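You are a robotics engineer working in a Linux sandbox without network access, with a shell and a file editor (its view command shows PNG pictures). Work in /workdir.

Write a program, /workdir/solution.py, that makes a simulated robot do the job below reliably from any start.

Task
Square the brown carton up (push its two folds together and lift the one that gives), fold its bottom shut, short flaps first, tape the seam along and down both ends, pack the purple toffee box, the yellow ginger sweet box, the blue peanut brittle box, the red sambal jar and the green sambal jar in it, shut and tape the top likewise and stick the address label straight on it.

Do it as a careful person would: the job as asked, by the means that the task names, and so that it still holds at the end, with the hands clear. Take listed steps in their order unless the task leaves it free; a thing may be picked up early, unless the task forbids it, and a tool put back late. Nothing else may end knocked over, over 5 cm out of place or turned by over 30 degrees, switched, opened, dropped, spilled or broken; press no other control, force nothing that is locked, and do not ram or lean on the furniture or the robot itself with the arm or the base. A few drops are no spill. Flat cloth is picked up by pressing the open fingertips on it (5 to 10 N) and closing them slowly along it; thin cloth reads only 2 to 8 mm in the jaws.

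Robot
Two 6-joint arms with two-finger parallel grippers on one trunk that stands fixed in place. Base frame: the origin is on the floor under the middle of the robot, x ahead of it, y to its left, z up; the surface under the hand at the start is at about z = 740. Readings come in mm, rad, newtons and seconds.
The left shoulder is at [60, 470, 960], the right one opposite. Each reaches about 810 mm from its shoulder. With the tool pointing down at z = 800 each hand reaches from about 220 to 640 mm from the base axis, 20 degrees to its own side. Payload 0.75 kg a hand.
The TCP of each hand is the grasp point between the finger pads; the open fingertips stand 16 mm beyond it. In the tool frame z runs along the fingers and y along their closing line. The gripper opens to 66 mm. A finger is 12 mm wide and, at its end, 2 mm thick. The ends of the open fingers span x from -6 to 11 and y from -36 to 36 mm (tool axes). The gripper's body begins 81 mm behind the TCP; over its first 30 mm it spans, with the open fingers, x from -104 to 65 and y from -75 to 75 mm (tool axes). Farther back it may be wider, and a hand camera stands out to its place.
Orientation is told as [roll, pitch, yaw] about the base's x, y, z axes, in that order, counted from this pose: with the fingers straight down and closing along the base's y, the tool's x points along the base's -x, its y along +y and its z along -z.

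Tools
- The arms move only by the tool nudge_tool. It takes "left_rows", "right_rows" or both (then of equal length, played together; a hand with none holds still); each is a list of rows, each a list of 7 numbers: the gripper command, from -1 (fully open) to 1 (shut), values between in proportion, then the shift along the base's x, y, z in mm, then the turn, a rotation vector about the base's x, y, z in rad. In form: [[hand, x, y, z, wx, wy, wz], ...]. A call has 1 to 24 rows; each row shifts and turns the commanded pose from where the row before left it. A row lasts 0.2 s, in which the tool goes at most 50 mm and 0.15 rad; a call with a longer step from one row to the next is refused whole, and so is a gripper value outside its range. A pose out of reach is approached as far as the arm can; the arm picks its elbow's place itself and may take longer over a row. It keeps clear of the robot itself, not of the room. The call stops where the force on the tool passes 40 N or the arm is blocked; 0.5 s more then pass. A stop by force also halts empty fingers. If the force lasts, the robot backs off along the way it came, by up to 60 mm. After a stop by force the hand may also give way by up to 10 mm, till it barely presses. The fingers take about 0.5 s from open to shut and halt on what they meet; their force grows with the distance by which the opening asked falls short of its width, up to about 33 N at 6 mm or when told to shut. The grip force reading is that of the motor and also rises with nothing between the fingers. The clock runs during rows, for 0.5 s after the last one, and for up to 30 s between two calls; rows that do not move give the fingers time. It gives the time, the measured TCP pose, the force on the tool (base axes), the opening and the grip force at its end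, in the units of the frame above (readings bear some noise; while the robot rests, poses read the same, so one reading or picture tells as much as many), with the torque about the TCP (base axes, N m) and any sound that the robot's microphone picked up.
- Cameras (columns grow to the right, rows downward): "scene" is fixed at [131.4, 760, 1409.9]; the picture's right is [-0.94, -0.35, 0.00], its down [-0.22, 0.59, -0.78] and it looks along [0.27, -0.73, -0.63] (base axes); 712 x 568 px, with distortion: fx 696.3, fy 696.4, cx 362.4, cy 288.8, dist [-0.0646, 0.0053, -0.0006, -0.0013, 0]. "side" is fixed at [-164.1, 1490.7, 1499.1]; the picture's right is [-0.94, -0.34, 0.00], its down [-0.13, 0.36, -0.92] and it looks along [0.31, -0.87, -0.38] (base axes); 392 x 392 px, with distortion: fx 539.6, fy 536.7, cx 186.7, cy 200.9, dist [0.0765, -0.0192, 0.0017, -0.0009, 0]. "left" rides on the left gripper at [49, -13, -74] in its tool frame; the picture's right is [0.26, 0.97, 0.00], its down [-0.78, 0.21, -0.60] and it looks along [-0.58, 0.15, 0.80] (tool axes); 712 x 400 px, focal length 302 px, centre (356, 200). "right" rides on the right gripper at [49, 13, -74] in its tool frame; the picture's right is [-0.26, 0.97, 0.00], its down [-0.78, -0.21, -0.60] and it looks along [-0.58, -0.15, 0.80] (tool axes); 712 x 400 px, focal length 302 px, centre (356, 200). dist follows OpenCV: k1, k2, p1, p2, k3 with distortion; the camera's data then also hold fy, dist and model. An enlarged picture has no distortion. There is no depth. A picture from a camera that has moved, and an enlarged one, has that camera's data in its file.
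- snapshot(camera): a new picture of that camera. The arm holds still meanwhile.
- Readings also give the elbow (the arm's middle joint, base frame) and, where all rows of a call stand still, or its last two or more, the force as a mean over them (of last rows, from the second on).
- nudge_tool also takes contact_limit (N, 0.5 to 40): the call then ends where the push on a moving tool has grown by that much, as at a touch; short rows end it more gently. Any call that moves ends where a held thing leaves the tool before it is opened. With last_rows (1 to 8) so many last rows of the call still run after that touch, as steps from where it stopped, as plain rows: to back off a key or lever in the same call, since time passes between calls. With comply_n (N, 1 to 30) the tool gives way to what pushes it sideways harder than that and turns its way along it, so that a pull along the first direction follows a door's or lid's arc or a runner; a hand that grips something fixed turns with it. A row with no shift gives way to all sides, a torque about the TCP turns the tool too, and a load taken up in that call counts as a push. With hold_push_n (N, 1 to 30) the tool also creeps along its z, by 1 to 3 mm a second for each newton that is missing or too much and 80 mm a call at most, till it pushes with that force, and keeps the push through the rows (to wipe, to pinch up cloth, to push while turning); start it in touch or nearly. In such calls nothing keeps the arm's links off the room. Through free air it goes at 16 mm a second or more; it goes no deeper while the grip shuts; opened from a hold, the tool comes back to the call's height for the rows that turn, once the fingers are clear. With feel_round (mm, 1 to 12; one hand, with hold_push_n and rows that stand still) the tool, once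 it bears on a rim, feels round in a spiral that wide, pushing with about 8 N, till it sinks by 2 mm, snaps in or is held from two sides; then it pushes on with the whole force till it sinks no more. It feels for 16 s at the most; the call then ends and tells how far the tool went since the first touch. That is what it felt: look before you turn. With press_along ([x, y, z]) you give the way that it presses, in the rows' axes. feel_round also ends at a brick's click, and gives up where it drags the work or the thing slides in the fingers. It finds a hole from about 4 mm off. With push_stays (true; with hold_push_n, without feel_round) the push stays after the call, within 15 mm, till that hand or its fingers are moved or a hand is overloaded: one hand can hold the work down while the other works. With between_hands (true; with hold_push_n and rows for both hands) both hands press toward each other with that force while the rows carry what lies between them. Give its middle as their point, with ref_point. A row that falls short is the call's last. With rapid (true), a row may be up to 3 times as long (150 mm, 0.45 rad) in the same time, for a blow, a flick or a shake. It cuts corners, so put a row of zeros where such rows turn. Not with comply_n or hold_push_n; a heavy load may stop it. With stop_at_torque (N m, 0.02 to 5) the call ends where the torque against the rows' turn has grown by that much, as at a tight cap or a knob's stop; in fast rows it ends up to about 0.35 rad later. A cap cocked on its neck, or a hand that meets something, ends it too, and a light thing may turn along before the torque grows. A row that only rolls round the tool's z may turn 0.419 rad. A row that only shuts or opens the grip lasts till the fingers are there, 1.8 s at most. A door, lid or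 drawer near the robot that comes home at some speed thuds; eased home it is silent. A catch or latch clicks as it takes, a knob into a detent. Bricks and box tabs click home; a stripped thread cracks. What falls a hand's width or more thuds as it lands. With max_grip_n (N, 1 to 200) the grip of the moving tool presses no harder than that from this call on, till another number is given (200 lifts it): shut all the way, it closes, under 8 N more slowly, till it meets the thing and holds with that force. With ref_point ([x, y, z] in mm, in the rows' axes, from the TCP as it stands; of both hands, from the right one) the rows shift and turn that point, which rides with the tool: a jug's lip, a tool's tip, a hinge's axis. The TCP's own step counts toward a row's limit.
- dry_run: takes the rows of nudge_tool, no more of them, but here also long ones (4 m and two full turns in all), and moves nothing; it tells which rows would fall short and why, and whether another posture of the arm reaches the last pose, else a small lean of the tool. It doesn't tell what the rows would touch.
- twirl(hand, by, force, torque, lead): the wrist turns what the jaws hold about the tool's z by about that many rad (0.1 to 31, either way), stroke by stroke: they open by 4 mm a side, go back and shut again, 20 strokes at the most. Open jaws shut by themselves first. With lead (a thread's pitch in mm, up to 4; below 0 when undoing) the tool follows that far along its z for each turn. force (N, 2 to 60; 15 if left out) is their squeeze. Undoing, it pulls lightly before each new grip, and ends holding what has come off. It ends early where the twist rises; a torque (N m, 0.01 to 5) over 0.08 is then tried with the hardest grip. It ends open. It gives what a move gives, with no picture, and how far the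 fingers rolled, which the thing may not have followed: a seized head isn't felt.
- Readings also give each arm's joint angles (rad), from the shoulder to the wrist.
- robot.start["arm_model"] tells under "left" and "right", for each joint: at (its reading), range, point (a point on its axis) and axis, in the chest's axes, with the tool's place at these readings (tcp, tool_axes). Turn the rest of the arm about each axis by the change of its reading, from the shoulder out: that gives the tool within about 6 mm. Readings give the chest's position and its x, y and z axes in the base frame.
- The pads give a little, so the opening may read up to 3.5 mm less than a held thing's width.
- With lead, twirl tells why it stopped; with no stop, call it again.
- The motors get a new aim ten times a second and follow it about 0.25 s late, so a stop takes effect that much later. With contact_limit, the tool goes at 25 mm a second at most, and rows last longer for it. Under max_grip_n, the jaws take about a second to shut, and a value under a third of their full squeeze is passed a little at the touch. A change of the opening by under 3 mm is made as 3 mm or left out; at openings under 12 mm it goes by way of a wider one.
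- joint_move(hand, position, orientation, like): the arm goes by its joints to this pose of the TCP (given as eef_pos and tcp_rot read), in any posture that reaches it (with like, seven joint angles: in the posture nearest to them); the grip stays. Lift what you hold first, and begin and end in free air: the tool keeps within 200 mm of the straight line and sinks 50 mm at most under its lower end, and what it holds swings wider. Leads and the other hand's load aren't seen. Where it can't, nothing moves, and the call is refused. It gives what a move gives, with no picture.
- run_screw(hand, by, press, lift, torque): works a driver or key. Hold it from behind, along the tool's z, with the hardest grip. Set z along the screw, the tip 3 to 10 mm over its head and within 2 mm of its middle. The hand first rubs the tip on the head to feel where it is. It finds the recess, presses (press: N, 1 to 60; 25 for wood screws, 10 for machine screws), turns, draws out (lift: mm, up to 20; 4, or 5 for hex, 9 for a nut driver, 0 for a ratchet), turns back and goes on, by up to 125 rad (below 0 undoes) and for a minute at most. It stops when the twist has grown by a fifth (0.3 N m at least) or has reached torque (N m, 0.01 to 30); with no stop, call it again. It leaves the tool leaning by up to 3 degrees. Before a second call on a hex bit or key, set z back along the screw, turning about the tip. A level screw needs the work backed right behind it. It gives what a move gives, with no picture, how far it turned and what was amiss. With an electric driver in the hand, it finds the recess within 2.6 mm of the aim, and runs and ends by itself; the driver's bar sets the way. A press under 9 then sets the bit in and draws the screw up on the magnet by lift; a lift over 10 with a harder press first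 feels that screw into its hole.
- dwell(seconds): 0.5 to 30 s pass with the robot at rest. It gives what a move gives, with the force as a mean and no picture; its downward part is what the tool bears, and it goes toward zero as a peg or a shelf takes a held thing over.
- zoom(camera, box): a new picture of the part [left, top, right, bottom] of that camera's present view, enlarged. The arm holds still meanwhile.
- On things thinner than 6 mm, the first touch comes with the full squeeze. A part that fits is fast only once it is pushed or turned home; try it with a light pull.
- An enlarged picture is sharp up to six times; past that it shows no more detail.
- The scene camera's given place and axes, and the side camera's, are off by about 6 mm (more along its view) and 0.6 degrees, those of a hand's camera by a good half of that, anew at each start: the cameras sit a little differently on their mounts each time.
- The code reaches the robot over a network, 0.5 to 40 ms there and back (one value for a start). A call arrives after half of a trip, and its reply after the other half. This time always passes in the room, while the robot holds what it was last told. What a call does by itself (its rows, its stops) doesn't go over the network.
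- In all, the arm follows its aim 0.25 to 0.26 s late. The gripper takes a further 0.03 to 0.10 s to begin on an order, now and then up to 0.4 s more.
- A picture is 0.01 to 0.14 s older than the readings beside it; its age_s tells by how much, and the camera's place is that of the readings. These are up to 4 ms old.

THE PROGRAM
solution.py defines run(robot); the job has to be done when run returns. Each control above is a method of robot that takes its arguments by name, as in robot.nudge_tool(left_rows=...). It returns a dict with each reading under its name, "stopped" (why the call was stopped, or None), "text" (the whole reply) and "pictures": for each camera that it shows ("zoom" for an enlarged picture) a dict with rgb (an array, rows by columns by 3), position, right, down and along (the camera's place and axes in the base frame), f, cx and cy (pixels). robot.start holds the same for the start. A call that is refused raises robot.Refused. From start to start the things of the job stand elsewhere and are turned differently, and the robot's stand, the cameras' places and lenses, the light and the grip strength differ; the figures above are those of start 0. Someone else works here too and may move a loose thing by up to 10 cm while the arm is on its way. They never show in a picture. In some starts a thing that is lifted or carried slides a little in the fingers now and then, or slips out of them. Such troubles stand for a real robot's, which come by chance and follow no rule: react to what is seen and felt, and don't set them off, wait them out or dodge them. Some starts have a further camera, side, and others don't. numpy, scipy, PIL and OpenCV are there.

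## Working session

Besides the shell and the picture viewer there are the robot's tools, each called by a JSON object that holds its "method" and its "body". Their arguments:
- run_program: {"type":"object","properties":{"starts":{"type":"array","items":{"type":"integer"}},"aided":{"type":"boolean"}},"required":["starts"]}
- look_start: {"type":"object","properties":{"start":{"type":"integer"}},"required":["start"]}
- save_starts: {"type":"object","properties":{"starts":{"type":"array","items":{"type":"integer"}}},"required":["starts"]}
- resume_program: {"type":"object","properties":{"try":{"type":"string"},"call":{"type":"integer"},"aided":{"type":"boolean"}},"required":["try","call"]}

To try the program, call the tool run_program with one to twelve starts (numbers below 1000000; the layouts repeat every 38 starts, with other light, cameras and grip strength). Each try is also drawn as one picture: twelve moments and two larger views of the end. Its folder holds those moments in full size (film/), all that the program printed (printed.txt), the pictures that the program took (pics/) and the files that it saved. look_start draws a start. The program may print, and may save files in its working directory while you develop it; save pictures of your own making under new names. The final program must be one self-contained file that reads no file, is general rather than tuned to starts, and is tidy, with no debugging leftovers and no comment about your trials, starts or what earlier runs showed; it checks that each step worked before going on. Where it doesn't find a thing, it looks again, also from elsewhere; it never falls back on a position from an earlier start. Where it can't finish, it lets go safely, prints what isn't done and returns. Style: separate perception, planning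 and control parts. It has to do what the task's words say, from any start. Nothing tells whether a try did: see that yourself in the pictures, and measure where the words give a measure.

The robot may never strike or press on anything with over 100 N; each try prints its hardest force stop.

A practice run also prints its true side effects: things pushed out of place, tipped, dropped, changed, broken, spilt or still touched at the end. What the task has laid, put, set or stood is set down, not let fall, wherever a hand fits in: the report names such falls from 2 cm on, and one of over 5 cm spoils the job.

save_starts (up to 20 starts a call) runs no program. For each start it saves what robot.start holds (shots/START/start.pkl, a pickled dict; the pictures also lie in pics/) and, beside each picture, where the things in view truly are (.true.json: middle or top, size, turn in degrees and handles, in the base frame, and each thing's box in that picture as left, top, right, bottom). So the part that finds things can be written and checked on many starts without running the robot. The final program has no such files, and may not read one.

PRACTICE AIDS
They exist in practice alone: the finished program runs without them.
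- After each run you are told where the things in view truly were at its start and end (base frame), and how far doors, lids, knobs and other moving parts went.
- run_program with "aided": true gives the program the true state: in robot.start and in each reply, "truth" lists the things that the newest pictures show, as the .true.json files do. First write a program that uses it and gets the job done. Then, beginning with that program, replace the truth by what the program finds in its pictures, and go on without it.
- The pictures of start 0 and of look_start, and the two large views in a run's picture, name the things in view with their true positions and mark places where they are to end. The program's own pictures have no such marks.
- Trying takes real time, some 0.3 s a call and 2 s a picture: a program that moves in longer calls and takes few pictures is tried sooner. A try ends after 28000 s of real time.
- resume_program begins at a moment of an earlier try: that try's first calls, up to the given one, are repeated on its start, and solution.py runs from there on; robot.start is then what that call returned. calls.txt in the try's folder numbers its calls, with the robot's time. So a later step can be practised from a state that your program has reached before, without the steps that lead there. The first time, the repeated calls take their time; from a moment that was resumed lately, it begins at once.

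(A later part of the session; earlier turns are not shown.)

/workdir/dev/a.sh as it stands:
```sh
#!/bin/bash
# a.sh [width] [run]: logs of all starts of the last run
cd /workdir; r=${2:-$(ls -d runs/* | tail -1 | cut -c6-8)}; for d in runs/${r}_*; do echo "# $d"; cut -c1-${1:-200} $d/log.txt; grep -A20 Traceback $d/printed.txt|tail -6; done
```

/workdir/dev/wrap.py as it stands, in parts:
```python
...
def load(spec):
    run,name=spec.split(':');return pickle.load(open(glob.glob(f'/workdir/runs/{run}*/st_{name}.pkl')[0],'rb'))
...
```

```bash
cd /workdir; cat src/22_models.py
```

```text
def liking(**weights):
    """How much each colour class speaks for a thing. What isn't named speaks against it, but for DARK."""
    return np.array([{"dark": 0, **weights}.get(name, -1) for name in COLOURS], np.float32)


class Evidence:
    """Pictures, weighed for one kind of thing."""

    def __init__(self, views, weights):
        self.views, self.weights = views, weights
        self.maps = [weights[view.colours] for view in views]

    def score(self, parts):
        total = 0.0
        for view, weights in zip(self.views, self.maps):
            window, mask = view.outline(parts)
            if mask.size:
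                total += cv2.mean(weights[window], mask)[0] * cv2.countNonZero(mask)
        return total

    def support(self, parts):
        """How many pixels within the outlines speak for the thing, and their share of those that tell anything."""
        seen = np.concatenate([weights[window][mask > 0] for weights, (window, mask)
                               in zip(self.maps, (view.outline(parts) for view in self.views))] + [[]])
        pro, contra = seen[seen > 0].sum(), -seen[seen < 0].sum()
        return pro, pro / (pro + contra + 1)


def best_values(score, start, steps, stiffness=0.0, rounds=2):
    """The values near `start` that score best; `stiffness` holds them near it."""
    start, steps = np.asarray(start, float), np.asarray(steps, float)
    x = np.zeros(len(start))
    for size in 0.5 ** np.arange(rounds):
        simplex = x + size * np.vstack([np.zeros(len(x)), np.eye(len(x))])
        x = minimize(lambda v: np.sum(stiffness * v ** 2) - score(start + v * steps), x, method="Nelder-Mead",
                     options=dict(initial_simplex=simplex, xatol=0.04, fatol=np.inf, maxfev=60 * len(x),
                                  adaptive=len(x) > 4)).x
    return start + x * steps


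def slab(centre, size):
    return np.tile(box_corners(size) + centre, (3, 1))


def drum(centre, diameter, height):
    ring = np.array([heading(a) for a in np.arange(12) * np.pi / 6]) * diameter * 0.512
    return np.vstack([ring - Z * height / 2, ring + Z * height / 2]) + centre


class Thing:
    """A rigid thing on the table. Each of its layers is a list of convex solids with the colours to be seen there."""

    def __init__(self, name, size, layers, period=np.pi, middle=0.0):
        self.name, self.size, self.period, self.middle = name, vec(*size), period, middle
        self.layers = [(np.array(solids), weights) for solids, weights in layers]
        self.place, self.yaw, self.level = None, 0.0, TABLE

    @property
    def round(self):
        return self.period == 0

    def block(self):
        return Block(self.place + Z * self.size[2] / 2, self.size, self.yaw)

    def _parts(self, solids, values):
        return solids @ rot_z(0.0 if self.round else values[2]).T + at_height(values, self.level)

    def _guesses(self, views, region):
        (x0, y0), (x1, y1) = region
        grid = np.stack(np.meshgrid(np.arange(x0, x1, 5.0), np.arange(y0, y1, 5.0), [self.level + self.size[2] - 2]), -1)[:, :, 0]
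        votes = np.array([self.layers[0][1][view.colours_at(grid)] for view in views])
        votes = np.where(votes > 0, 3 * votes ** 2, votes).sum(axis=0) / ((votes != 0).sum(axis=0) + 1)
        votes = cv2.GaussianBlur(np.maximum(votes, 0).astype(np.float32), (0, 0), self.size[:2].min() / 12)
        for _ in range(5):
            peak = grid[np.unravel_index(votes.argmax(), votes.shape)]
            votes[np.linalg.norm(grid - peak, axis=2) < self.size[:2].min() * 0.45] = 0
            yaws = [0.0] if self.round else np.arange(0, self.period, 15 * DEG)
            yield [vec(*(peak - heading(yaw) * self.middle)[:2], yaw) for yaw in yaws]

    def locate(self, views, region=None):
        """Looks for the thing within a region (least and greatest x and y) or near its place; tells whether it is there."""
        region = region or (self.place[:2] - 135, self.place[:2] + 135)
        layers = [(Evidence(views, weights), solids) for solids, weights in self.layers]

        def score(values):
            return sum(evidence.score(self._parts(solids, values)) for evidence, solids in layers)

        count = 2 if self.round else 3
        guesses = sorted((max(group, key=score) for group in self._guesses(views, region)), key=score)[-3:]
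        best = max((best_values(score, guess[:count], (10, 10, 0.15)[:count]) for guess in guesses), key=score)
        pixels, share = self.found = layers[0][0].support(self._parts(layers[0][1], best))
        if pixels < 150 or share < 0.55:
            return False
        self.place, self.yaw = at_height(best, self.level), 0.0 if self.round else wrap(best[2], self.period)
        return True


def make_goods():
    others = dict(purple=-0.5, yellow=-0.5, blue=-0.5, red=-0.3, green=-0.3)
    goods = []
    for name, size in (("purple toffee box", (105, 48, 32)), ("yellow ginger sweet box", (85, 50, 30)),
                       ("blue peanut brittle box", (95, 45, 35))):
        colour = name.split()[0]
        body = [slab(Z * size[2] / 2, size)], liking(**{**others, colour: 1}, white=0, other=0, card=-0.5, cloth=-0.6,
                                                      orange=0.7 if colour == "yellow" else -1)
        print_on_top = [slab(Z * size[2], vec(*size) * (0.9, 0.58, 0))], liking(white=0.5, other=0.2, card=0)
        goods.append(Thing(name, size, [body, print_on_top]))
    for colour in ("red", "green"):
        lid = [drum(Z * 52, 51, 16)], liking(**{**others, colour: 1}, white=-0.5, other=-0.5)
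        goods.append(Thing(colour + " sambal jar", (51, 51, 60), [lid], period=0))
    return goods


def make_gun():
    body = [slab((-88, -17, 29), (132, 25, 24)), drum(vec(35, 9, 29), 109, 48)], liking(red=1, orange=1, card=0.5, other=0)
    red = [slab((-88, -17, 29), (132, 25, 24)), drum(vec(35, 9, 54), 74, 1)], liking(red=1, other=0)
    return Thing("tape gun", (307, 125, 58), [body, red], 2 * np.pi, 35.0)


GUN_GRIP, ROLLER, ROLLER_RADIUS = vec(-44, -17, 24), vec(141, -50, 29), 14.0


def gun_seat(pitch, forward=0.0, upward=0.0):
    """The pose of the tape gun in the frame of the tool that holds its handle at this pitch."""
    axes = frame(mix(-Z, X, pitch), y=-Y).T
    return -axes @ (GUN_GRIP + (forward, 0, upward)), axes


def find_gun_seat(gun, views, tool):
    """How the gun has settled between the fingers."""
    layers = [(Evidence(views, weights), solids) for solids, weights in
              ((gun.layers[0][0], liking(red=1, orange=1, card=0, other=0)), gun.layers[1])]

    def parts(solids, values):
        place, axes = chained(tool, gun_seat(*values))
        return solids @ axes.T + place

    best = best_values(lambda v: sum(e.score(parts(solids, v)) for e, solids in layers), (45 * DEG, 0, 0), (0.08, 4, 3), 30.0, 3)
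    pixels, share = layers[0][0].support(parts(layers[0][1], best))
    DEV.say('seat', best[0] / DEG, best[1:], pixels, share)
    if pixels < 5000 or share < 0.8:
        raise Trouble("the tape gun is not in the hand as it should be")
    return gun_seat(*best)


def make_label():
    sheet = [slab(Z * 75, (76, 114, 0))], liking(white=1, other=0, red=0, dark=-0.1)
    inner, outer = ([slab(Z * 75, (76 + rim, 114 + rim, 0))] for rim in (6, 50))
    white = 1.0 * (np.arange(len(COLOURS)) == WHITE)
    return Thing("address label", (76, 114, 75), [sheet, (inner, white), (outer, -white)])


def make_blank():
    """The carton as it lies flat; its x runs from the left fold to the right one."""
    return Thing("flat carton", (410, 271, 12), [([slab(Z * 6, (412, 270, 9))], liking(card=1, orange=0.3, red=0))])


def find_table(views):
    """The least and greatest x and y of the table's top."""
    xs, ys = np.arange(60, 1000, 5.0), np.arange(-1000, 1000, 5.0)
    grid = np.stack(np.meshgrid(xs, ys, [TABLE], indexing="ij"), -1)[:, :, 0]
    seen = np.array([view.colours_at(grid) for view in views])
    top = cv2.morphologyEx(((seen == CLOTH).sum(axis=0) > 0.5 * (seen != DARK).sum(axis=0)).astype(np.uint8),
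                           cv2.MORPH_OPEN, np.ones((3, 3), np.uint8))
    rows, columns = np.nonzero(top.sum(axis=1) > 20)[0], np.nonzero(top.sum(axis=0) > 20)[0]
    if not len(rows) or not len(columns):
        raise Trouble("the table was not seen")
    return vec(xs[rows[0]], ys[columns[0]]), vec(xs[rows[-1]], ys[columns[-1]])




class Workplace:
    """What is known of the table and the things on it."""

    def __init__(self):
        self.goods, self.gun, self.label, self.blank = make_goods(), make_gun(), make_label(), make_blank()
        self.low = self.high = self.clutter = self.carton = None

    @property
    def things(self):
        return self.goods + [self.gun, self.label] + [self.blank] * (self.carton is None)

    def find(self, views, things):
        """Looks all over the table; returns the things that were not found."""
        return [thing for thing in things if not thing.locate(views, (self.low, self.high))]

    def note_clutter(self, points):
        """Keeps those points above the table that belong to no known thing."""
        points = points[(points[:, 2] > TABLE + 15) & (points[:, :2] > self.low).all(axis=1) & (points[:, :2] < self.high).all(axis=1)]
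        points = points[np.min([thing.block().distance(points) for thing in self.things], axis=0) > 25]
        if len(points) > 4:
            points = points[cKDTree(points).query(points, 4)[0][:, 3] < 45]
            self.clutter = Cloud(np.vstack([points, points * (1, 1, 0.5) + Z * TABLE / 2])) if len(points) else None

    def feeder(self):
        """The label with the feeder that holds it out toward the robot."""
        return Block(self.label.place + self.behind_label() * 14 + Z * 38, (120, 142, 76), self.label.yaw)

    def behind_label(self):
        along = heading(self.label.yaw + np.pi / 2)
        return along * np.sign(along[0])

    def obstacles(self, *but):
        things = [thing.block() for thing in self.things if thing not in but and thing is not self.label]
        others = [self.feeder() if self.label not in but else None, self.clutter, self.carton if self.carton not in but else None]
        return [TABLE_BLOCK] + STAND + things + [other for other in others if other is not None]
```

```bash
cd /workdir; cat src/50_job.py src/52_square.py
```

```text
# ======================================================================================================
# The job
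# ======================================================================================================

SURVEY = {
    "left": [(0.43, 0.65, 1.09, 0.42, 1.88, -0.8), (0.24, 0.58, 1.38, 0.85, 1.26, -1.88),
             (0.37, -0.12, 2.52, 1.39, 0.67, -2.5), (0.28, 0.44, 1.28, -0.42, 1.88, -1.8),
             (-0.39, 0.96, 0.56, 0.21, 1.84, -1.31), (-0.2, 0.06, 1.66, -0.09, 1.92, -0.56),
             (0.52, 0.78, 0.75, 0.38, 1.66, 1.66), (0.43, 0.77, 0.84, 0.93, 1.58, 1.64),
             (0.0, -0.9, 2.45, 0.07, 0.91, 2.57), (-0.07, -0.55, 2.46, 0.75, 0.51, 2.19),
             (0.39, -0.23, 2.13, 0.57, 0.56, 2.75), (0.06, 0.39, 1.3, 0.02, 1.09, 2.82)],
    "right": [(0.2, 0.13, 1.73, 0.06, 1.49, 0.39), (0.12, -0.08, 1.97, 0.56, 1.02, 0.96),
              (0.03, -0.85, 2.76, 0.71, 0.55, 2.04), (0.48, 0.68, 1.35, 1.06, 1.67, 1.21),
              (-0.44, 0.03, 1.95, 0.97, 1.19, 0.71), (-1.15, -0.11, 2.55, 0.98, 1.14, 1.01),
              (0.3, 0.31, 1.86, 0.87, 1.42, -0.21), (0.38, 0.65, 0.92, 0.62, 1.62, -0.51),
              (0.37, 0.7, 0.9, 0.41, 1.63, -0.8), (0.27, 0.93, 0.77, 0.59, 1.83, -2.13),
              (0.32, 0.39, 1.35, -0.65, 1.81, -1.86), (-0.46, 0.28, 2.0, 1.13, 0.97, -1.9)]}
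UNSEEN = [Block((760, 55, 800), (300, 480, 200)), Block((800, 55, 900), (260, 480, 240)),
          Block((500, 0, 770), (700, 1500, 100))]
WATCH = {"left": (0.15, -0.25, 1.49, -0.07, 1.25, -1.32), "right": (-0.22, -0.22, 1.68, 0.11, 1.77, -0.85)}
BLANK_PLACE, BLANK_YAW = vec(395, 15, TABLE), -np.pi / 2
WORK_ZONES = [Block((390, 0, TABLE), (400, 560, 400)), Block((395, 280, TABLE), (150, 130, 400))]
WORK_PLACE, WORK_YAW = vec(405, -90, TABLE), -38 * DEG
GOODS_GRIP = 14
OVER = 148


class Job:
    def __init__(self, robot):
        self.rig = Rig(robot)
        self.eyes = Eyes(self.rig)
        self.left, self.right = self.rig.arms
        self.place = Workplace()

    def watch(self, *arms):
        """Takes the arms aside, with their cameras on the work."""
        for arm in arms or self.rig.arms:
            if joint_distance(arm.q, vec(*WATCH[arm.side])) > 0.1:
                arm.open_to(66)
                self.rig.go(arm, WATCH[arm.side], self.place.obstacles())

    def survey(self):
        """Looks over the table, calibrates the arms and finds everything."""
        rig, place, views = self.rig, self.place, []
        for arm in rig.arms:
            arm.open_to(66)
            rig.go(arm, SURVEY[arm.side][0], [TABLE_BLOCK] + STAND + UNSEEN)
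        for k in range(len(SURVEY["left"])):
            rig.swing({arm: [vec(*SURVEY[arm.side][k])] for arm in rig.arms})
            rig.wait(0.5)
            views += [self.eyes.look(side) for side in SIDES + ("scene",) * (k % 4 == 2)]
        points = self.eyes.calibrate(views)
        place.low, place.high = find_table(views)
        missing = place.find(views, place.things)
        if missing:
            raise Trouble("not found: " + ", ".join(thing.name for thing in missing))
        place.note_clutter(points)

    def find_again(self, thing, arm):
        """Looks for a thing that is not where it was, from higher up and then all over the table."""
        self.watch(arm)
        views = self.eyes.look_all()
        if thing.locate(views):
            return
        for q in SURVEY[arm.side]:
            if arm_clearance(arm, vec(*q), self.place.obstacles()) > 30:
                self.rig.go(arm, q, self.place.obstacles())
                views.append(self.eyes.look(arm.side))
        thing.level = TABLE
        if self.place.find(views, [thing]):
            raise Trouble("the " + thing.name + " was lost")

    def pick(self, thing, arm, leans):
        """Lifts a piece of goods; returns its pose in the tool's frame as (place, axes)."""
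        rig = self.rig
        for _ in range(5):
            arm.open_to(66)
            around = self.place.obstacles(thing, self.place.blank)[1:]
            (above, at), _, q = best_way(arm, grasp_ways(thing, leans), around)
            rig.go(arm, q, self.place.obstacles(), 20)
            rig.settle(arm, within=4, tries=1)
            before = thing.place
            if not thing.locate([self.eyes.look(arm.side)]):
                self.find_again(thing, arm)
            if norm(thing.place - before) > 15 or norm(arm.aim[0] - above[0]) > 15:
                continue
            at = min((way[1][1] for way in grasp_ways(thing, leans)), key=lambda pose: norm(pose[1] - at[1]))
            rig.line({arm: shifted(at, Z * 45)})
            rig.settle(arm, within=2.5, tries=2)
            rig.line({arm: at}, 15)
            rig.settle(arm, within=3, tries=1)
            rig.set_fingers({arm: 0}, GOODS_GRIP)
            p, axes = arm.now
            held = abs(arm.width - thing.size[1] + 1) < 4.5
            if not held:
                rig.set_fingers({arm: 66})
            rig.line({arm: shifted(at, Z * 84)})
            if held:
                local = axes.T @ (thing.place - p) * (1, 0, 1), axes.T @ rot_z(np.arctan2(-axes[0, 1], axes[1, 1]))
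                spread = np.linspace(-1, 1, 3)[:, None] * (thing.size[0] - thing.size[1]) / 2 * local[1][:, 0]
                arm.load = np.c_[local[0] + local[1][:, 2] * thing.size[2] / 2 + spread, [thing.size[1] * 0.6] * 3]
                return local
        raise Trouble("the " + thing.name + " could not be picked up")

    def carry(self, thing, arm, places, level=TABLE):
        """Picks up a piece of goods and sets it down at the first of the places that suits."""
        rig = self.rig
        origin, axes = self.pick(thing, arm, [(lean * DEG, abs(lean) / 80) for lean in (0, -15, 15, -30, 30, -42, 42)])
        ways = [(cost, [shifted(pose, Z * 84), pose], (point, yaw)) for cost, point, yaw in places[:25] for turn in (0, np.pi)
                for pose in [placed(at_height(point, level), rot_z(yaw + turn) @ axes.T, origin)]]
        (_, at), (point, yaw), q = best_way(arm, ways, self.place.obstacles(thing, self.place.blank)[1:], tolerance=0.02)
        rig.go(arm, q, self.place.obstacles(thing), 12)
        rig.line({arm: shifted(at, Z * 20)})
        rig.line({arm: at}, 10)
        rig.settle(arm, within=3, tries=1)
        rig.set_fingers({arm: 66})
        arm.unload()
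        thing.place, thing.yaw, thing.level = at_height(point, level), yaw, level
        rig.line({arm: shifted(at, Z * 84)}, 35)

    def clear_room(self):
        """Sets aside the goods that lie where the carton is worked on."""
        place, left = self.place, self.left
        for _ in range(12):
            todo = [thing for thing in place.goods if in_the_way(thing, WORK_ZONES) < -2 or thing.level > TABLE]
            if not todo:
                return
            thing = max(todo, key=lambda t: (t.level, min(in_the_way(t, [o.block()]) for o in place.goods if o is not t) > 25, t.place[1]))
            places = parking_places(thing, place, left.shoulder, WORK_ZONES)
            if norm(flat(thing.place - left.shoulder)) < 700:
                self.watch(self.right)
                self.carry(thing, left, places)
            else:
                self.watch(left)
                shared = vec(place.blank.place[0], 10, TABLE)
                self.carry(thing, self.right, [(0, shared, -np.pi / 4)], TABLE + 13)
        raise Trouble("the goods could not be set aside")

    def place_blank(self):
        """Drags the flat carton, with the fingertips of both hands, to where it can be squared up."""
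        rig, blank = self.rig, self.place.blank
        for _ in range(4):
            self.watch()
            if not blank.locate(self.eyes.look_all()):
                self.find_again(blank, self.right)
            start, yaw = blank.place, BLANK_YAW + wrap(blank.yaw - BLANK_YAW, np.pi)
            if norm(start - BLANK_PLACE) < 20 and abs(yaw - BLANK_YAW) < 5 * DEG:
                return
            track = [(start + (BLANK_PLACE - start) * t, yaw + (BLANK_YAW - yaw) * t ** 2) for t in np.linspace(0, 1, 7)]
            paths = {}
            for arm in rig.arms:
                spots = [centre + heading(angle) * 135 * arm.sign + Z * 12 for centre, angle in track]
                outward = np.arctan2(*(spots[3] - arm.shoulder)[1::-1])
                ways = [(abs(lean - 20) / 60, [placed(p, leaning(outward + np.pi, -lean * DEG), TIP) for p in [spots[0] + Z * 85] + spots], None)
                        for lean in (20, 30, 40, 50)]
                (_, *paths[arm]), _, q = best_way(arm, ways)
                arm.open_to(0)
                rig.go(arm, q, self.place.obstacles(), 20)
            rig.line({arm: shifted(paths[arm][0], Z * 8) for arm in rig.arms})
            push = {arm: (-Z, 9) for arm in rig.arms}
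            rig.follow({arm: paths[arm][:1] for arm in rig.arms})
            rig.press(push)
            for part in (slice(1, 3), slice(3, 5), slice(5, 7), slice(6, 7)):
                rig.follow({arm: paths[arm][part] for arm in rig.arms}, 15, push)
            blank.place, blank.yaw = track[-1]
            rig.line({arm: shifted(arm.aim, Z * 80) for arm in rig.arms})
        raise Trouble("the flat carton could not be put in place")

    def square_up(self):
        """Pushes the folds together, lifts the one that gives and bends the creases on until they rest square."""
        for bite in (4.0, 5.0, 3.2, 4.4, 5.6):
            self.place_blank()
            hands = FoldHands(self.left, self.right, self.place.blank, bite)
            opened = self.open_blank(hands)
            if opened:
                self.bend_over(hands)
            self.left.point = self.right.point = TIP
            if opened:
                self.watch()
                self.see_carton(corner=True, reach=20)
                return
        raise Trouble("the flat carton would not open")

    def open_blank(self, hands):
        """The left fingertips are a stop for one fold; the right outer fingertip bites into the other and lifts it."""
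        rig, left, right, u = self.rig, self.left, self.right, hands.u
        left.open_to(0)
        right.open_to(hands.GAP)
        a, b = self.place.blank.place - u * 216, self.place.blank.place + u * 218 + Z * 3.5
        for arm, pose in ((left, hands.stop(a + Z * 45)), (right, hands.lifter(b + Z * 45))):
            rig.go(arm, best_way(arm, [(0, [pose], None)])[2], self.place.obstacles(), 12)
        rig.line({left: hands.stop(a + Z * 14), right: hands.lifter(b + Z * 14)})
        rig.settle(left, right, within=2.5, tries=2)
        rig.follow({left: [hands.stop(a)], right: [hands.lifter(b)]})
        rig.press({left: (-Z, 4), right: (-Z, 4)})
        a = left.where
        b = at_height(a + u * 412, right.where[2])
        rig.ease(left, right)
        span = 0.0
        for lift, newtons in ((0, 5), (0, 10), (0, 17), (10, 18), (22, 17), (40, 13), (60, 10), (78, 8)):
            rig.follow({left: [hands.stop(a)], right: [hands.lifter(b + Z * lift, hands.steep - lift / 8)]}, 6,
                       {left: (-Z, 5), right: (-u, newtons)}, {left: u * max(0, newtons - 4), right: -Z * 4 * (lift == 0)})
            DEV.sq('l', lift, right.miss)
            span = span if lift else norm(right.where - left.where)
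            if span < 394:
                break
        else:
            if norm(right.where - left.where) < span - 4.5:
                return True
            rig.follow({right: [hands.lifter(b + u * 4 + Z * 6)]}, 10)
        rig.line({arm: shifted(arm.now, Z * 70 + u * 15 * arm.sign) for arm in rig.arms})
        return False

    def bend_over(self, hands):
        """Raises the short walls and leans them well past upright, so that they spring back square."""
        rig, left, right, u = self.rig, self.left, self.right, hands.u
        a = left.where
        hinge = a + u * 2 * HALF_LENGTH + Z * BOARD
        done = np.arctan2(right.where[2] - hinge[2], (right.where - hinge) @ u) / DEG
        rig.ease(left, right)
        for degrees in (43, 56, 68, 80, 90):
            arc = np.linspace(done, degrees, 3)[1:]
            shifts = [u * np.interp(t, (30, 85), (0, 115)) for t in arc]
            radial = mix(u, Z, degrees * DEG)
            rig.follow({right: [hands.on_arc(hinge + s, t) for t, s in zip(arc, shifts)],
                        left: [hands.stop(a + s, np.interp(t, (40, 80), (52, 43))) for t, s in zip(arc, shifts)]},
                       10, {right: (-radial, 7)}, {left: u * 8 - Z * 2, right: cross(radial, hands.v) * degrees / 28})
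            DEV.sq('a', degrees, right.miss)
            done = degrees
        hinge = at_height(left.where + u * 2 * HALF_LENGTH, hinge[2])
        for degrees in (96, 112):
            radial = mix(u, Z, degrees * DEG)
            rig.follow({right: [hands.on_arc(hinge, degrees)]}, 10, {right: (-radial, 13)}, {right: cross(radial, hands.v) * 4})
            if degrees < 100:
                rig.follow({left: [shifted(left.aim, Z * 15 - u * 50), shifted(left.aim, Z * 110 - u * 160)]}, 35)
            DEV.sq('a', degrees, right.miss)
        for degrees in (124, 134, 134):
            rig.follow({right: [hands.on_arc(hinge, degrees)]}, 10, brace={right: -Z * 10})
            hinge = hinge - flat(right.miss)
            DEV.sq('a', degrees, right.miss)
        rig.wait(4)
        rig.follow({right: [hands.on_arc(hinge, t, more) for t, more in ((125, 2), (112, 6), (100, 12), (90, 25), (90, 90))]}, 12)
        self.place.carton = Carton(at_height(hinge - u * HALF_LENGTH, TABLE + BOARD + HALF_WIDTH),
                                   np.column_stack([u, Z, -hands.v]), np.pi / 2)

    def see_carton(self, **options):
        self.place.carton = self.place.carton.fitted(self.eyes.look_all(), **options)
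        DEV.seen()
        return self.place.carton
```

```bash
cd /workdir; cat src/54_flaps.py src/56_tape.py src/90_steps.py dev/wrap.py
```

```text
    def stand_up(self):
        """Pinches the uppermost bottom flap of the lying carton and stands the carton on its top flaps."""
        rig, left, carton = self.rig, self.left, self.place.carton
        u, v = carton.axes[:, 0], -carton.axes[:, 2]
        hinge, onward, normal = carton.flap(3, 0.0)
        axes = frame(mix(v, u, 37 * DEG), x=-u)
        grasp = hinge + onward * 64 + normal * BOARD / 2 - u * 35, axes
        left.open_to(50)
        before = shifted(grasp, -axes[:, 2] * 60)
        rig.go(left, best_way(left, [(0, [before, grasp], None)])[2], self.place.obstacles(), 15)
        rig.settle(left, within=4, tries=2)
        rig.line({left: grasp})
        rig.settle(left, within=2.5, tries=2)
        rig.set_fingers({left: 0})
        if not 1 < left.width < 6:
            raise Trouble("the flap was missed")
        turn, path = wrap(WORK_YAW - carton.yaw), []
        for t in np.linspace(0, 1, 16)[1:]:
            pitch = np.interp(t, (0.1, 0.75), (0, 90)) * DEG
            low = (HALF_WIDTH + BOARD) * np.cos(pitch) + (HALF_HEIGHT + FLAP) * np.sin(pitch)
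            centre = at_height(carton.centre + (WORK_PLACE - carton.centre) * t, TABLE + low + np.interp(t, (0, 0.1, 0.75, 1), (0, 30, 30, 14)))
            path.append(shifted(turned(grasp, rot_z(turn * np.interp(t, (0.4, 1), (0, 1))) @ rot(-u * pitch), carton.centre), centre - carton.centre))
        rig.follow({left: path[:8]})
        rig.follow({left: path[8:]})
        rig.settle(left, within=4, tries=2)
        rig.line({left: shifted(path[-1], -Z * 15)}, 8)
        held = left.width > 1
        rig.set_fingers({left: 50})
        rig.line({left: shifted(path[-1], -path[-1][1][:, 2] * 50)})
        self.place.carton = Carton(at_height(WORK_PLACE, TABLE + FLAP + HALF_HEIGHT), rot_z(WORK_YAW), carton.corner)
        self.watch()
        self.see_carton(corner=True)

    def take_flaps(self, *hands):
        """Lowers the open fingers over the edges of standing flaps."""
        rig, above = self.rig, {}
        for hand in hands:
            hand.arm.open_to(hand.gap)
            above[hand.arm] = hand.pose(hand.degrees, 108)
            rig.go(hand.arm, best_way(hand.arm, [(0, [above[hand.arm]], None)])[2], self.place.obstacles(), 10)
        rig.settle(*above, within=3.5, tries=2)
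        rig.line({hand.arm: hand.pose(hand.degrees) for hand in hands})
        DEV.fl('take')

    def bend_flaps(self, hands, stages, holding=()):
        """Folds flaps through the stages (in degrees) while other hands hold theirs."""
        for degrees in stages:
            paths = {hand.arm: [hand.pose(t) for t in np.linspace(hand.degrees, degrees, 4)[1:]] for hand in hands}
            self.rig.follow(paths, 12, brace={hand.arm: hand.resistance(degrees) for hand in hands})
            for hand in hands:
                hand.degrees, hand.carton.upper[hand.k] = degrees, max(0, degrees) * DEG
            DEV.fl(degrees)

    def fold_short_flaps(self):
        """Folds both short flaps, and each so far beyond shut that it stays down."""
        rig, carton = self.rig, self.place.carton
        carton.upper[:], carton.corner = 0, np.pi / 2
        stances = np.array([(0, 14, 12), (60, 25, 15), (95, 27, 18), (148, -2, 18)])
        near = FlapHand(self.left, carton, 0, 32, -9, stances, -1)
        far = FlapHand(self.right, carton, 1, 32, 9, stances * (1, 1, -1), -1)
        self.take_flaps(near, far)
        self.bend_flaps([near, far], (20, 45, 70, 88))
        for hand in (far, near):
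            self.bend_flaps([hand], (115, 135, OVER, OVER))
            rig.wait(8)
            if hand is far:
                self.bend_flaps([hand], (95,))
        rig.follow({hand.arm: [hand.pose(t) for t in np.linspace(hand.degrees, 78, 4)[1:]] + [shifted(hand.pose(78), Z * 75)]
                    for hand in (near, far)})
        carton.upper[:2] = 86 * DEG
        self.see_carton()

    def fold_long_flaps(self):
        """Folds both long flaps, and leaves the left hand holding them down astride the seam."""
        rig, left, right, carton = self.rig, self.left, self.right, self.place.carton
        front = FlapHand(right, carton, 2, 36, -35, ((0, 0, 24), (40, 12, 28), (90, 30, 30)), -1)
        back = FlapHand(left, carton, 3, 38, -60, ((0, 0, -28), (40, 12, -28), (90, 26, -28)))
        self.take_flaps(back, front)
        self.bend_flaps([front, back], (15, 35, 55, 72, 88, 90))
        rig.follow({left: [back.pose(90, 66, 0)]}, 6, brace={left: -Z * 8})
        DEV.fl('both')
        rig.follow({right: [shifted(right.aim, Z * 30), shifted(right.aim, Z * 90 + carton.axes @ (50, -50, 0))], left: [left.aim] * 2},
                   12, brace={left: -Z * 14})
        carton.upper[:] = np.pi / 2
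        DEV.fl('end')

    def take_gun(self):
        """Picks up the tape gun by its handle, close to the roll."""
        rig, right, gun = self.rig, self.right, self.place.gun
        for _ in range(5):
            right.open_to(66)
            at = chained((gun.place, rot_z(gun.yaw)), inverse(gun_seat(40 * DEG)))
            above = shifted(at, Z * 45 - at[1][:, 2] * 35)
            rig.go(right, best_way(right, [(0, [above, at], None)])[2], self.place.obstacles(), 20)
            rig.settle(right, within=4, tries=1)
            before = gun.place
            if not gun.locate([self.eyes.look("right"), self.eyes.look("scene")]):
                self.find_again(gun, right)
            if norm(gun.place - before) > 20 or norm(right.aim[0] - above[0]) > 20:
                continue
            at = chained((gun.place, rot_z(gun.yaw)), inverse(gun_seat(40 * DEG)))
            rig.line({right: shifted(at, Z * 30)})
            rig.settle(right, within=2.5, tries=2)
            rig.line({right: at}, 15)
            rig.settle(right, within=2, tries=2)
            rig.set_fingers({right: 0})
            DEV.say('gun', right.width, right.miss)
            if abs(right.width - 23) < 4:
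                GunHand(right, gun_seat(46 * DEG))
                rig.line({right: shifted(at, Z * 75)}, 15)
                return
            rig.set_fingers({right: 66})
            rig.line({right: above})
        raise Trouble("the tape gun could not be picked up")

    def put_gun_back(self):
        rig, right, gun = self.rig, self.right, self.place.gun
        at = self.gun_hand.lying(gun)
        rig.go(right, best_way(right, [(0, [shifted(at, Z * 65), at], None)])[2], self.place.obstacles(gun), 20, 25)
        rig.line({right: shifted(at, Z * 25)}, 20)
        rig.settle(right, within=4, tries=1)
        rig.line({right: shifted(at, -Z * 3)}, 8)
        right.unload()
        rig.follow({right: [at]})
        rig.set_fingers({right: 66})
        rig.line({right: shifted(at, Z * 50 - at[1][:, 2] * 30)})

    def bring_gun(self):
        """Holds the gun over the far end of the carton and looks where its roller is."""
        rig, right, gun, carton = self.rig, self.right, self.place.gun, self.place.carton
        start = GunHand(right, gun_seat(46 * DEG)).rolling(carton, 175, 80, -18)
        rig.go(right, best_way(right, [(0, [start], None)])[2], self.place.obstacles(gun), 20, 25)
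        rig.settle(right, within=5, tries=1)
        views = self.eyes.look_all()
        self.gun_hand = GunHand(right, find_gun_seat(gun, views, right.now))
        self.place.carton = carton.fitted(views)
        DEV.seen()
        DEV.tp('bring')

    def lay_tape(self):
        """Rolls tape up the far wall, along the seam and down the near wall, and tears it off."""
        rig, left, right, carton, hand = self.rig, self.left, self.right, self.place.carton, self.gun_hand
        s, n = carton.axes[:, 0], carton.axes[:, 1]
        end, top = HALF_LENGTH + BOARD, HALF_HEIGHT + BOARD
        wall, over = end + ROLLER_RADIUS, top + ROLLER_RADIUS

        def roll(way, newtons, *spots):
            rig.follow({right: [hand.rolling(carton, *spot) for spot in spots]}, 8, {right: (-mix(Z, s, way * DEG), newtons)})
            DEV.tp(spots[-1])

        rig.line({right: hand.rolling(carton, wall + 18, 0, -18)}, 15)
        rig.settle(right, within=3, tries=2)
        DEV.tp('start')
        roll(90, 2.0, (wall, 0, -18))
        roll(90, 2.5, (wall, 0, -18))
        for up in (25, 50):
            roll(90, 2.5, (wall, up, -18))
        roll(55, 2.0, (wall - 2, top + 8, -14))
        rig.follow({right: [hand.rolling(carton, *spot) for spot in ((end, over + 4, -8), (end - 16, over + 3, -4))]}, 8, brace={right: -s * 2})
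        DEV.tp('over')
        for along in (end - 18, 85, 55, 25):
            roll(0, 4, (along, over, np.interp(along, (25, 110), (12, -4))))
        anchor = placed(carton.at(-45, 60, top), frame(-Z - n * 0.85 + s * 0.25, y=n), vec(2.5, 0, 16))
        rig.line({left: shifted(left.now, Z * 25)})
        DEV.tp('left off')
        left.open_to(0)
        rig.line({left: shifted(anchor, Z * 12)})
        rig.line({left: anchor}, 10)
        rig.press({left: (-Z, 12)}, 2)
        DEV.tp('left on')
        for along in (-10, -45, -80, -112):
            roll(0, 4, (along, over, np.interp(along, (-112, 25), (46, 12))))
        rig.follow({right: [hand.rolling(carton, *spot) for spot in ((-end, over, 48), (-wall + 4, over - 4, 51), (-wall - 2, top - 6, 54))]},
                   8, brace={right: -s * 1 - Z * 2})
        DEV.tp('round')
        roll(-90, 2.0, (-wall, top - 10, 54))
        for up in (20, 0):
            roll(-90, 2.5, (-wall, up, 55))
        rig.heard = ""
        for spot in ((-155, 0, 50), (-185, 8, 35), (-215, 25, 22), (-235, 55, 12), (-240, 110, 10)):
            rig.follow({right: [hand.rolling(carton, *spot)]}, 12)
            DEV.tp(spot)

    STEPS = ("survey", "clear_room", "square_up", "stand_up", "fold_short_flaps", "fold_long_flaps", "take_gun", "bring_gun", "lay_tape", "put_gun_back")
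"""development wrapper: counts calls, keeps the truth, pickles the job after each step"""
import sys,pickle,time,traceback,glob
import sol
from sol import *
np.set_printoptions(precision=1,suppress=True,linewidth=170)
TRUTH={};FRESH=set()
class Proxy:
    def __init__(s,r,n=0): s._r=r;s.n=n;s.start=r.start;s.Refused=r.Refused;s.t=r.start.get('time',0);s.note(r.start)
    def note(s,o):
        if 'truth' in o:
            FRESH.clear()
            for t in o['truth']: TRUTH[t['name']]=t;FRESH.add(t['name'])
        s.t=o.get('time',s.t);return o
    def __getattr__(s,k):
        f=getattr(s._r,k)
        def g(**kw):
            s.n+=1;o=s.note(f(**kw))
            ex=[l for l in o['text'].split('\n') if 'reach' in l or 'short' in l or l.startswith('heard') and 'rip' not in l]
            if o.get('stopped') or ex: print(f'  [{s.n}]',o.get('stopped') or '',' / '.join(ex)[:200])
            return o
        return g
REC=[]
_take=Rig.take
def take(self,reply):
    _take(self,reply)
    for a in self.arms:
        if a.sent is not None: REC.append((a.side,a.sent.copy(),a.q.copy(),a.force.copy(),np.array(reply[a.side+'_wrist_torque'])))
Rig.take=take
def save(job,name):
    pickle.dump(REC,open('rec.pkl','wb'))
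    r=job.rig.robot;held=[o for o in vars(job).values() if getattr(o,'robot',None) is r]
    for o in held: o.robot=None
    pickle.dump((job,r.n,TRUTH),open(f'st_{name}.pkl','wb'))
    for o in held: o.robot=r
def load(spec):
    run,name=spec.split(':');return pickle.load(open(glob.glob(f'/workdir/runs/{run}*/st_{name}.pkl')[0],'rb'))
def tcarton():
    T=TRUTH;c=T.get('brown carton')
    if not c: return ''
    g=lambda n:(f"{T['brown carton '+n]['now']:.0f}" if 'brown carton '+n in T else '?')+('' if 'brown carton '+n in FRESH else '~')
    return f"T{[int(x) for x in c['centre']]} {c['yaw']:.0f}/{c['tilt']} w{g('left wall')},{g('right wall')} B "+' '.join(g(a+' bottom flap') for a in ('left','right','front','back'))+' T '+' '.join(g(a+' top flap') for a in ('left','right','front','back'))
def tthings(job):
    o=''
    for t in job.place.goods+[job.place.blank]:
        n=t.name if 'flat' not in t.name else 'brown carton';T=TRUTH.get(n)
        if T: o+=f" {n[:4]}{t.place[:2].round()}{(t.place-vec(*T['centre'])-(heading(T['yaw']*DEG)*85 if 'brown' in n else 0))[:2].round()}{'' if n in FRESH else '~'}"
    return o.replace('.','')
def wall():
    w=[(TRUTH[n]['now'] if 'back' not in n else 180-TRUTH[n]['now']) for n in ('brown carton left wall','brown carton right wall','brown carton back wall') if n in FRESH]
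    return w[0] if w else -1
def peek():
    sol.JOB.rig.robot.snapshot(camera='scene')
def sq(tag,val,miss):
    j=sol.JOB;I=lambda v:np.round(v).astype(int)
    if tag in 'lawe': peek()
    c=TRUTH['brown carton'];print(tag,val,'R',I(j.right.where),miss,I(j.right.force),'L',I(j.left.where),I(j.left.force),f"th{wall():.0f} t{c['tilt']}",I(c['centre']),c['yaw'])
def mcarton(c=None):
    c=c or sol.JOB.place.carton;I=lambda v:np.round(v).astype(int)
    return f'M{I(c.centre)} yaw{c.yaw/DEG:.0f} cor{c.corner/DEG:.0f} up{I(c.upper/DEG)} lo{I(c.lower/DEG)} sh{getattr(c,"share",0):.2f}'
def seen():
    print('  ',mcarton(),'|',tcarton())
def local(arm):
    c=sol.JOB.place.carton;I=lambda v:np.round(v).astype(int);return f"{arm.side[0].upper()}{I((arm.where-c.centre)@c.axes)}m{I(arm.miss@c.axes)}F{I(arm.force@c.axes)}"
def fl(tag):
    j=sol.JOB;peek();print(' ',tag,local(j.left),local(j.right),tcarton())
def say(*a): print('  ',*[round(float(x),2) if isinstance(x,(float,np.floating)) else x for x in a])
def true_frame():
    c=TRUTH['brown carton'];m=sol.JOB.place.carton;yaw=m.yaw+wrap(c['yaw']*DEG-m.yaw,np.pi);R=rot_z(yaw);p=vec(*c['centre'])
    return p+R[:,1]*85*np.sign((m.centre-p)@R[:,1]),R
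def tp(tag):
    j=sol.JOB;peek();r=j.right;o=''
    if 'red tape gun' in FRESH:
        g=TRUTH['red tape gun'];C=vec(*g['centre']);G=r.now[1]@j.gun_hand.seat[1]
        G=rot(cross(G@unit([93.6,17,0]),unit(C-vec(*g['handles'][0]))))@G;p,R=true_frame()
        o=f"true{np.round((C+G@vec(141,-50,0)-p)@R).astype(int)}"
    t=tcarton().split(' T ')[0]
    print(' ',np.round(tag).astype(int) if isinstance(tag,tuple) else tag,local(r),o,f'w{r.width:.0f}',local(j.left).split('m')[0],t,j.rig.heard[-12:] if 'snap' in j.rig.heard else '')
def main(robot,resume=None,until=None,then=None,steps=None):
    sys.stdout=open('log.txt','w',buffering=1);t0=time.time();todo=list(Job.STEPS)
    if resume:
        job,n,T=load(resume);TRUTH.update(T);p=Proxy(robot,n)
        for o in vars(job).values():
            if hasattr(o,'robot'): o.robot=p
        for a in job.rig.arms: a.weight=getattr(a,'weight',0.)
        name=resume.split(':')[1]
        name={'place_blank':'clear_room'}.get(name,name)
        if name in todo: todo=todo[todo.index(name)+1:]
    else: p=Proxy(robot);job=Job(p)
    if steps is not None: todo=steps
    sol.DEV=sys.modules[__name__];sol.JOB=job
    try:
        for name in todo:
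            getattr(job,name)();save(job,name);print(f'== {name} call {p.n} sim {p.t:.0f} real {time.time()-t0:.0f}',tcarton())
            if name==until: break
        if then: then(job);save(job,'then');print('== then',p.n)
    except Exception:
        print(traceback.format_exc()[-900:]);save(job,'fail');print('== fail',p.n)
        for c in ('scene',): p.snapshot(camera=c);print(tcarton())
```

```bash
cd /workdir; bash dev/a.sh 200 076; ls runs/076_start26 runs/076_start26/film; ls runs/076_start26/pics | tail -8; cat dev/pv.py
```

```text
# runs/076_start26
  start R[157  -2  -3]m[-2  2  3]F[ 1  2 -5] true[163   4   0] w22 L[-68   6  56] T[350, -158, 877] -38/90 w88,88~ B 91 90 90 90 
  [138   0 -18] R[134   1   4]m[ 4 -1 -4]F[ 5  3 -5] true[141   8   4] w22 L[-67   6  57] T[349, -158, 877] -38/90 w88,88~ B 91 90 90 90 
  [138   0 -18] R[132   1   5]m[ 6 -1 -5]F[ 6  3 -4] true[139   8   6] w22 L[-67   6  57] T[349, -158, 877] -38/90 w88,88~ B 91 90 90 90 
  [138  25 -18] R[130  -1  25]m[8 1 0]F[ 5  0 -6] true[139   6  26] w22 L[-68   5  57] T[349, -158, 877] -38/90 w88,88~ B 91 90 90 90 
  [138  50 -18] R[129  -1  52]m[ 9  1 -2]F[ 5  0 -5] true[137   7  52] w22 L[-68   5  56] T[349, -158, 877] -38/90 w88,88~ B 91 90 90 90 
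  [136  62 -14] R[122   2  62]m[14 -2  0]F[ 5  3 -2] true[132   9  62] w22 L[-68   5  56] T[349, -158, 877] -38/90 w88,88~ B 91 90 90 90 
  over R[92  3 72]m[15 -3 -1]F[ 2  4 -4] true[99 10 73] w22 L[-68   5  56] T[349, -158, 877] -38/90 w88,88~ B 91 90 90 90 
  [106  68  -3] R[122  -9  61]m[-16   9   7]F[ 2  3 -2] true[128   0  63] w22 L[-68   5  57] T[348, -158, 876] -38/90 w88,88~ B 91 90 90 90 
  [85 68  1] R[125  -8  56]m[-40   8  12]F[6 1 1] true[134  -1  58] w22 L[-68   5  56] T[348, -158, 876] -38/90 w88,88~ B 91 90 90 90 
  [55 68  6] R[42  4 62]m[13 -4  6]F[2 3 4] true[45 -3 65] w22 L[-68   5  56] T[348, -158, 876] -38/90 w88,88~ B 91 91 90 90 
  [25 68 12] R[18  0 62]m[7 0 7]F[2 2 3] true[20 -6 65] w22 L[-69   4  56] T[348, -159, 876] -38/90 w88,88~ B 91 91 90 90 
  left off R[15  0 62]m[10  0  6]F[1 3 2] true[21 -9 65] w22 L[-77 -11  69] T[349, -156, 876] -37/90 w88,88~ B 91 91 90 90 
  left on R[15  0 63]m[10  0  6]F[1 2 2] true[ 20 -11  65] w22 L[-45  61  54] T[350, -155, 876] -37/90 w88,88~ B 91 91 90 90 
  [-10  68  21] R[-16  -3  63]m[7 3 6]F[0 1 1] true[-11 -13  65] w22 L[-45  62  54] T[350, -155, 876] -37/90 w88,88~ B 91 91 90 90 
  [-45  68  29] R[-48  -2  63]m[3 2 5]F[ 2 -2  0] true[-46 -12  65] w22 L[-45  62  54] T[351, -154, 876] -37/90 w88,88~ B 91 91 90 90 d: snap, rip
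  [-80  68  38] R[-81  -2  64]m[1 2 5]F[ 2 -1  0] true[-79 -11  65] w22 L[-45  62  54] T[351, -154, 876] -37/90 w88,88~ B 91 91 90 90 ipheard: rip
  [-112   68   46] R[-115   -2   64]m[3 2 4]F[ 2 -2  1] true[-111  -12   65] w22 L[-45  61  54] T[351, -154, 876] -37/90 w88,88~ B 91 91 90 90 ipheard: rip
  round R[-151   -1   44]m[11  1  4]F[ 2 -1 -5] true[-147   -9   46] w22 L[-45  61  54] T[351, -154, 876] -37/90 w88,88~ B 91 91 90 90 ipheard: rip
  [-138   44   54] R[-131    3   59]m[ -7  -3 -15]F[-5  1  0] true[-128   -6   58] w22 L[-45  61  54] T[351, -154, 876] -37/90 w88,88~ B 91 91 90 90 ipheard: rip
  [-138   20   55] R[-132   13   56]m[ -5 -13 -36]F[-12   4  10] true[-127   -4   58] w22 L[-45  61  54] T[351, -154, 876] -37/90 w88,88~ B 91 91 90 90 ipheard: rip
  [-138    0   55] R[-123   -9  -13]m[-15   9  13]F[-4 -1 -2] true[-135  -29  -19] w23 L[-45  62  55] T[352, -155, 876] -37/90 w88,88~ B 91 91 90 90 ipheard: rip
  [-155    0   50] R[-147   -6  -19]m[-8  6 19]F[-1  0 -6] true[-161  -26  -25] w23 L[-45  62  55] T[352, -155, 876] -37/90 w88,88~ B 91 91 90 90 
  [-185    8   35] R[-183   -1    1]m[-2  1  7]F[ 0  1 -5] true[-195  -19    0] w23 L[-45  62  55] T[352, -155, 876] -37/90 w88,88~ B 91 91 90 90 
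  [289]  heard: snap
  [-215   25   22] R[-215   -2   23]m[0 2 2]F[ 0  1 -6] true[-226  -17   26] w23 L[-45  62  55] T[352, -155, 876] -37/90 w88,88~ B 91 91 90 90 heard: snap
  [-235   55   12] R[-235   -1   54]m[0 1 1]F[-1  1 -6] true[-240  -12   59] w22 L[-45  62  55] T[352, -155, 876] -37/90 w88,88~ B 91 91 90 90 heard: snap
  [-240  110   10] R[-241    0  113]m[ 1  0 -3]F[ 0 -1 -6] true[-245  -10  118] w22 L[-45  62  54] T[352, -155, 876] -37/90 w88,88~ B 91 91 90 90 heard: snap
== lay_tape call 294 sim 352 real 110 T[352, -155, 876] -37/90 w88,88~ B 91 91 90 90 T -0~ 0~ -0~ 0
== put_gun_back call 302 sim 370 real 142 T[352, -155, 876] -37/90 w88,88~ B 91 91 90 90 T -0~ 0~ -0~ 0
runs/076_start26:
calls.txt
film
film.png
log.txt
pics
printed.txt
rec.pkl
solution.py
st_lay_tape.pkl
st_put_gun_back.pkl

runs/076_start26/film:
00_282s.png
01_308s.png
02_310s.png
03_314s.png
04_319s.png
05_324s.png
06_331s.png
07_336s.png
08_342s.png
09_346s.png
10_349s.png
11_370s.png
327_scene.json
327_scene.png
329_scene.json
329_scene.png
331_scene.json
331_scene.png
333_scene.json
333_scene.png
"""pv.py run source first count [crop x0 y0 x1 y1]: montage of a run's pictures"""
import sys,glob,cv2,numpy as np
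run,src=sys.argv[1:3];f=sorted(glob.glob(f'/workdir/runs/{run}*/pics/*_{src}.png'),key=lambda p:int(p.split('/')[-1].split('_')[0]))
sel=sys.argv[3];f=[f[int(i)] for i in sel.split(',')] if ',' in sel else f[slice(*[int(x) if x else None for x in sel.split(':')])]
ims=[]
for x in f:
    im=cv2.imread(x)
    if len(sys.argv)>4:
        x0,y0,x1,y1=map(int,sys.argv[4:8]);im=im[y0:y1,x0:x1]
    w=int(sys.argv[8]) if len(sys.argv)>8 else 400
    im=cv2.resize(im,(w,im.shape[0]*w//im.shape[1]),interpolation=cv2.INTER_AREA if im.shape[1]>w else cv2.INTER_CUBIC);cv2.putText(im,x.split('/')[-1][:-4],(4,14),0,.5,(0,255,255),1);ims.append(im)
n=min(len(ims),max(1,1600//w));ims+=[ims[0]*0]*(-len(ims)%n)
cv2.imwrite('/workdir/dev/v.png',np.vstack([np.hstack(ims[i:i+n]) for i in range(0,len(ims),n)]))
```

```bash
cd /workdir; ls dev; ls shots | head -50 | tr '\n' ' '; python3 - <<'E'
import json,glob
f=sorted(glob.glob('shots/26/pics/*scene*.true.json') or glob.glob('shots/*26*/pics/*scene*.true.json'))
print(f)
for t in json.load(open(f[0])): print(t)
E
```

```text
__pycache__
a.sh
ba.py
ba2.py
ba3.py
build.sh
c.sh
cat.py
dry.py
fitf.py
fitk.py
gun.py
l.sh
last.sh
lay.py
lib.py
m0.png
m1.png
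m2.png
m3.png
m_056_start29.pkl
m_056_start3.pkl
mask.png
mksurvey.py
mkwatch.py
mont.py
p_056_start29.pkl
p_056_start3.pkl
pv.py
r.sh
scan_tape.py
sol.py
steps.py
survey.pkl
sv0.pkl
sv12.pkl
sv13.pkl
sv26.pkl
sv3.pkl
sv36.pkl
sv5.pkl
sv9.pkl
t1.py
t2.py
t3.py
t4.py
t5.py
tab.py
v.png
v2.png
wrap.py
0 1 10 11 12 13 14 15 16 17 18 19 2 20 21 22 23 24 25 26 27 28 29 3 30 31 32 33 34 35 36 37 4 5 6 7 8 9 ['shots/26/pics/000_scene.true.json']
time_s
things
```

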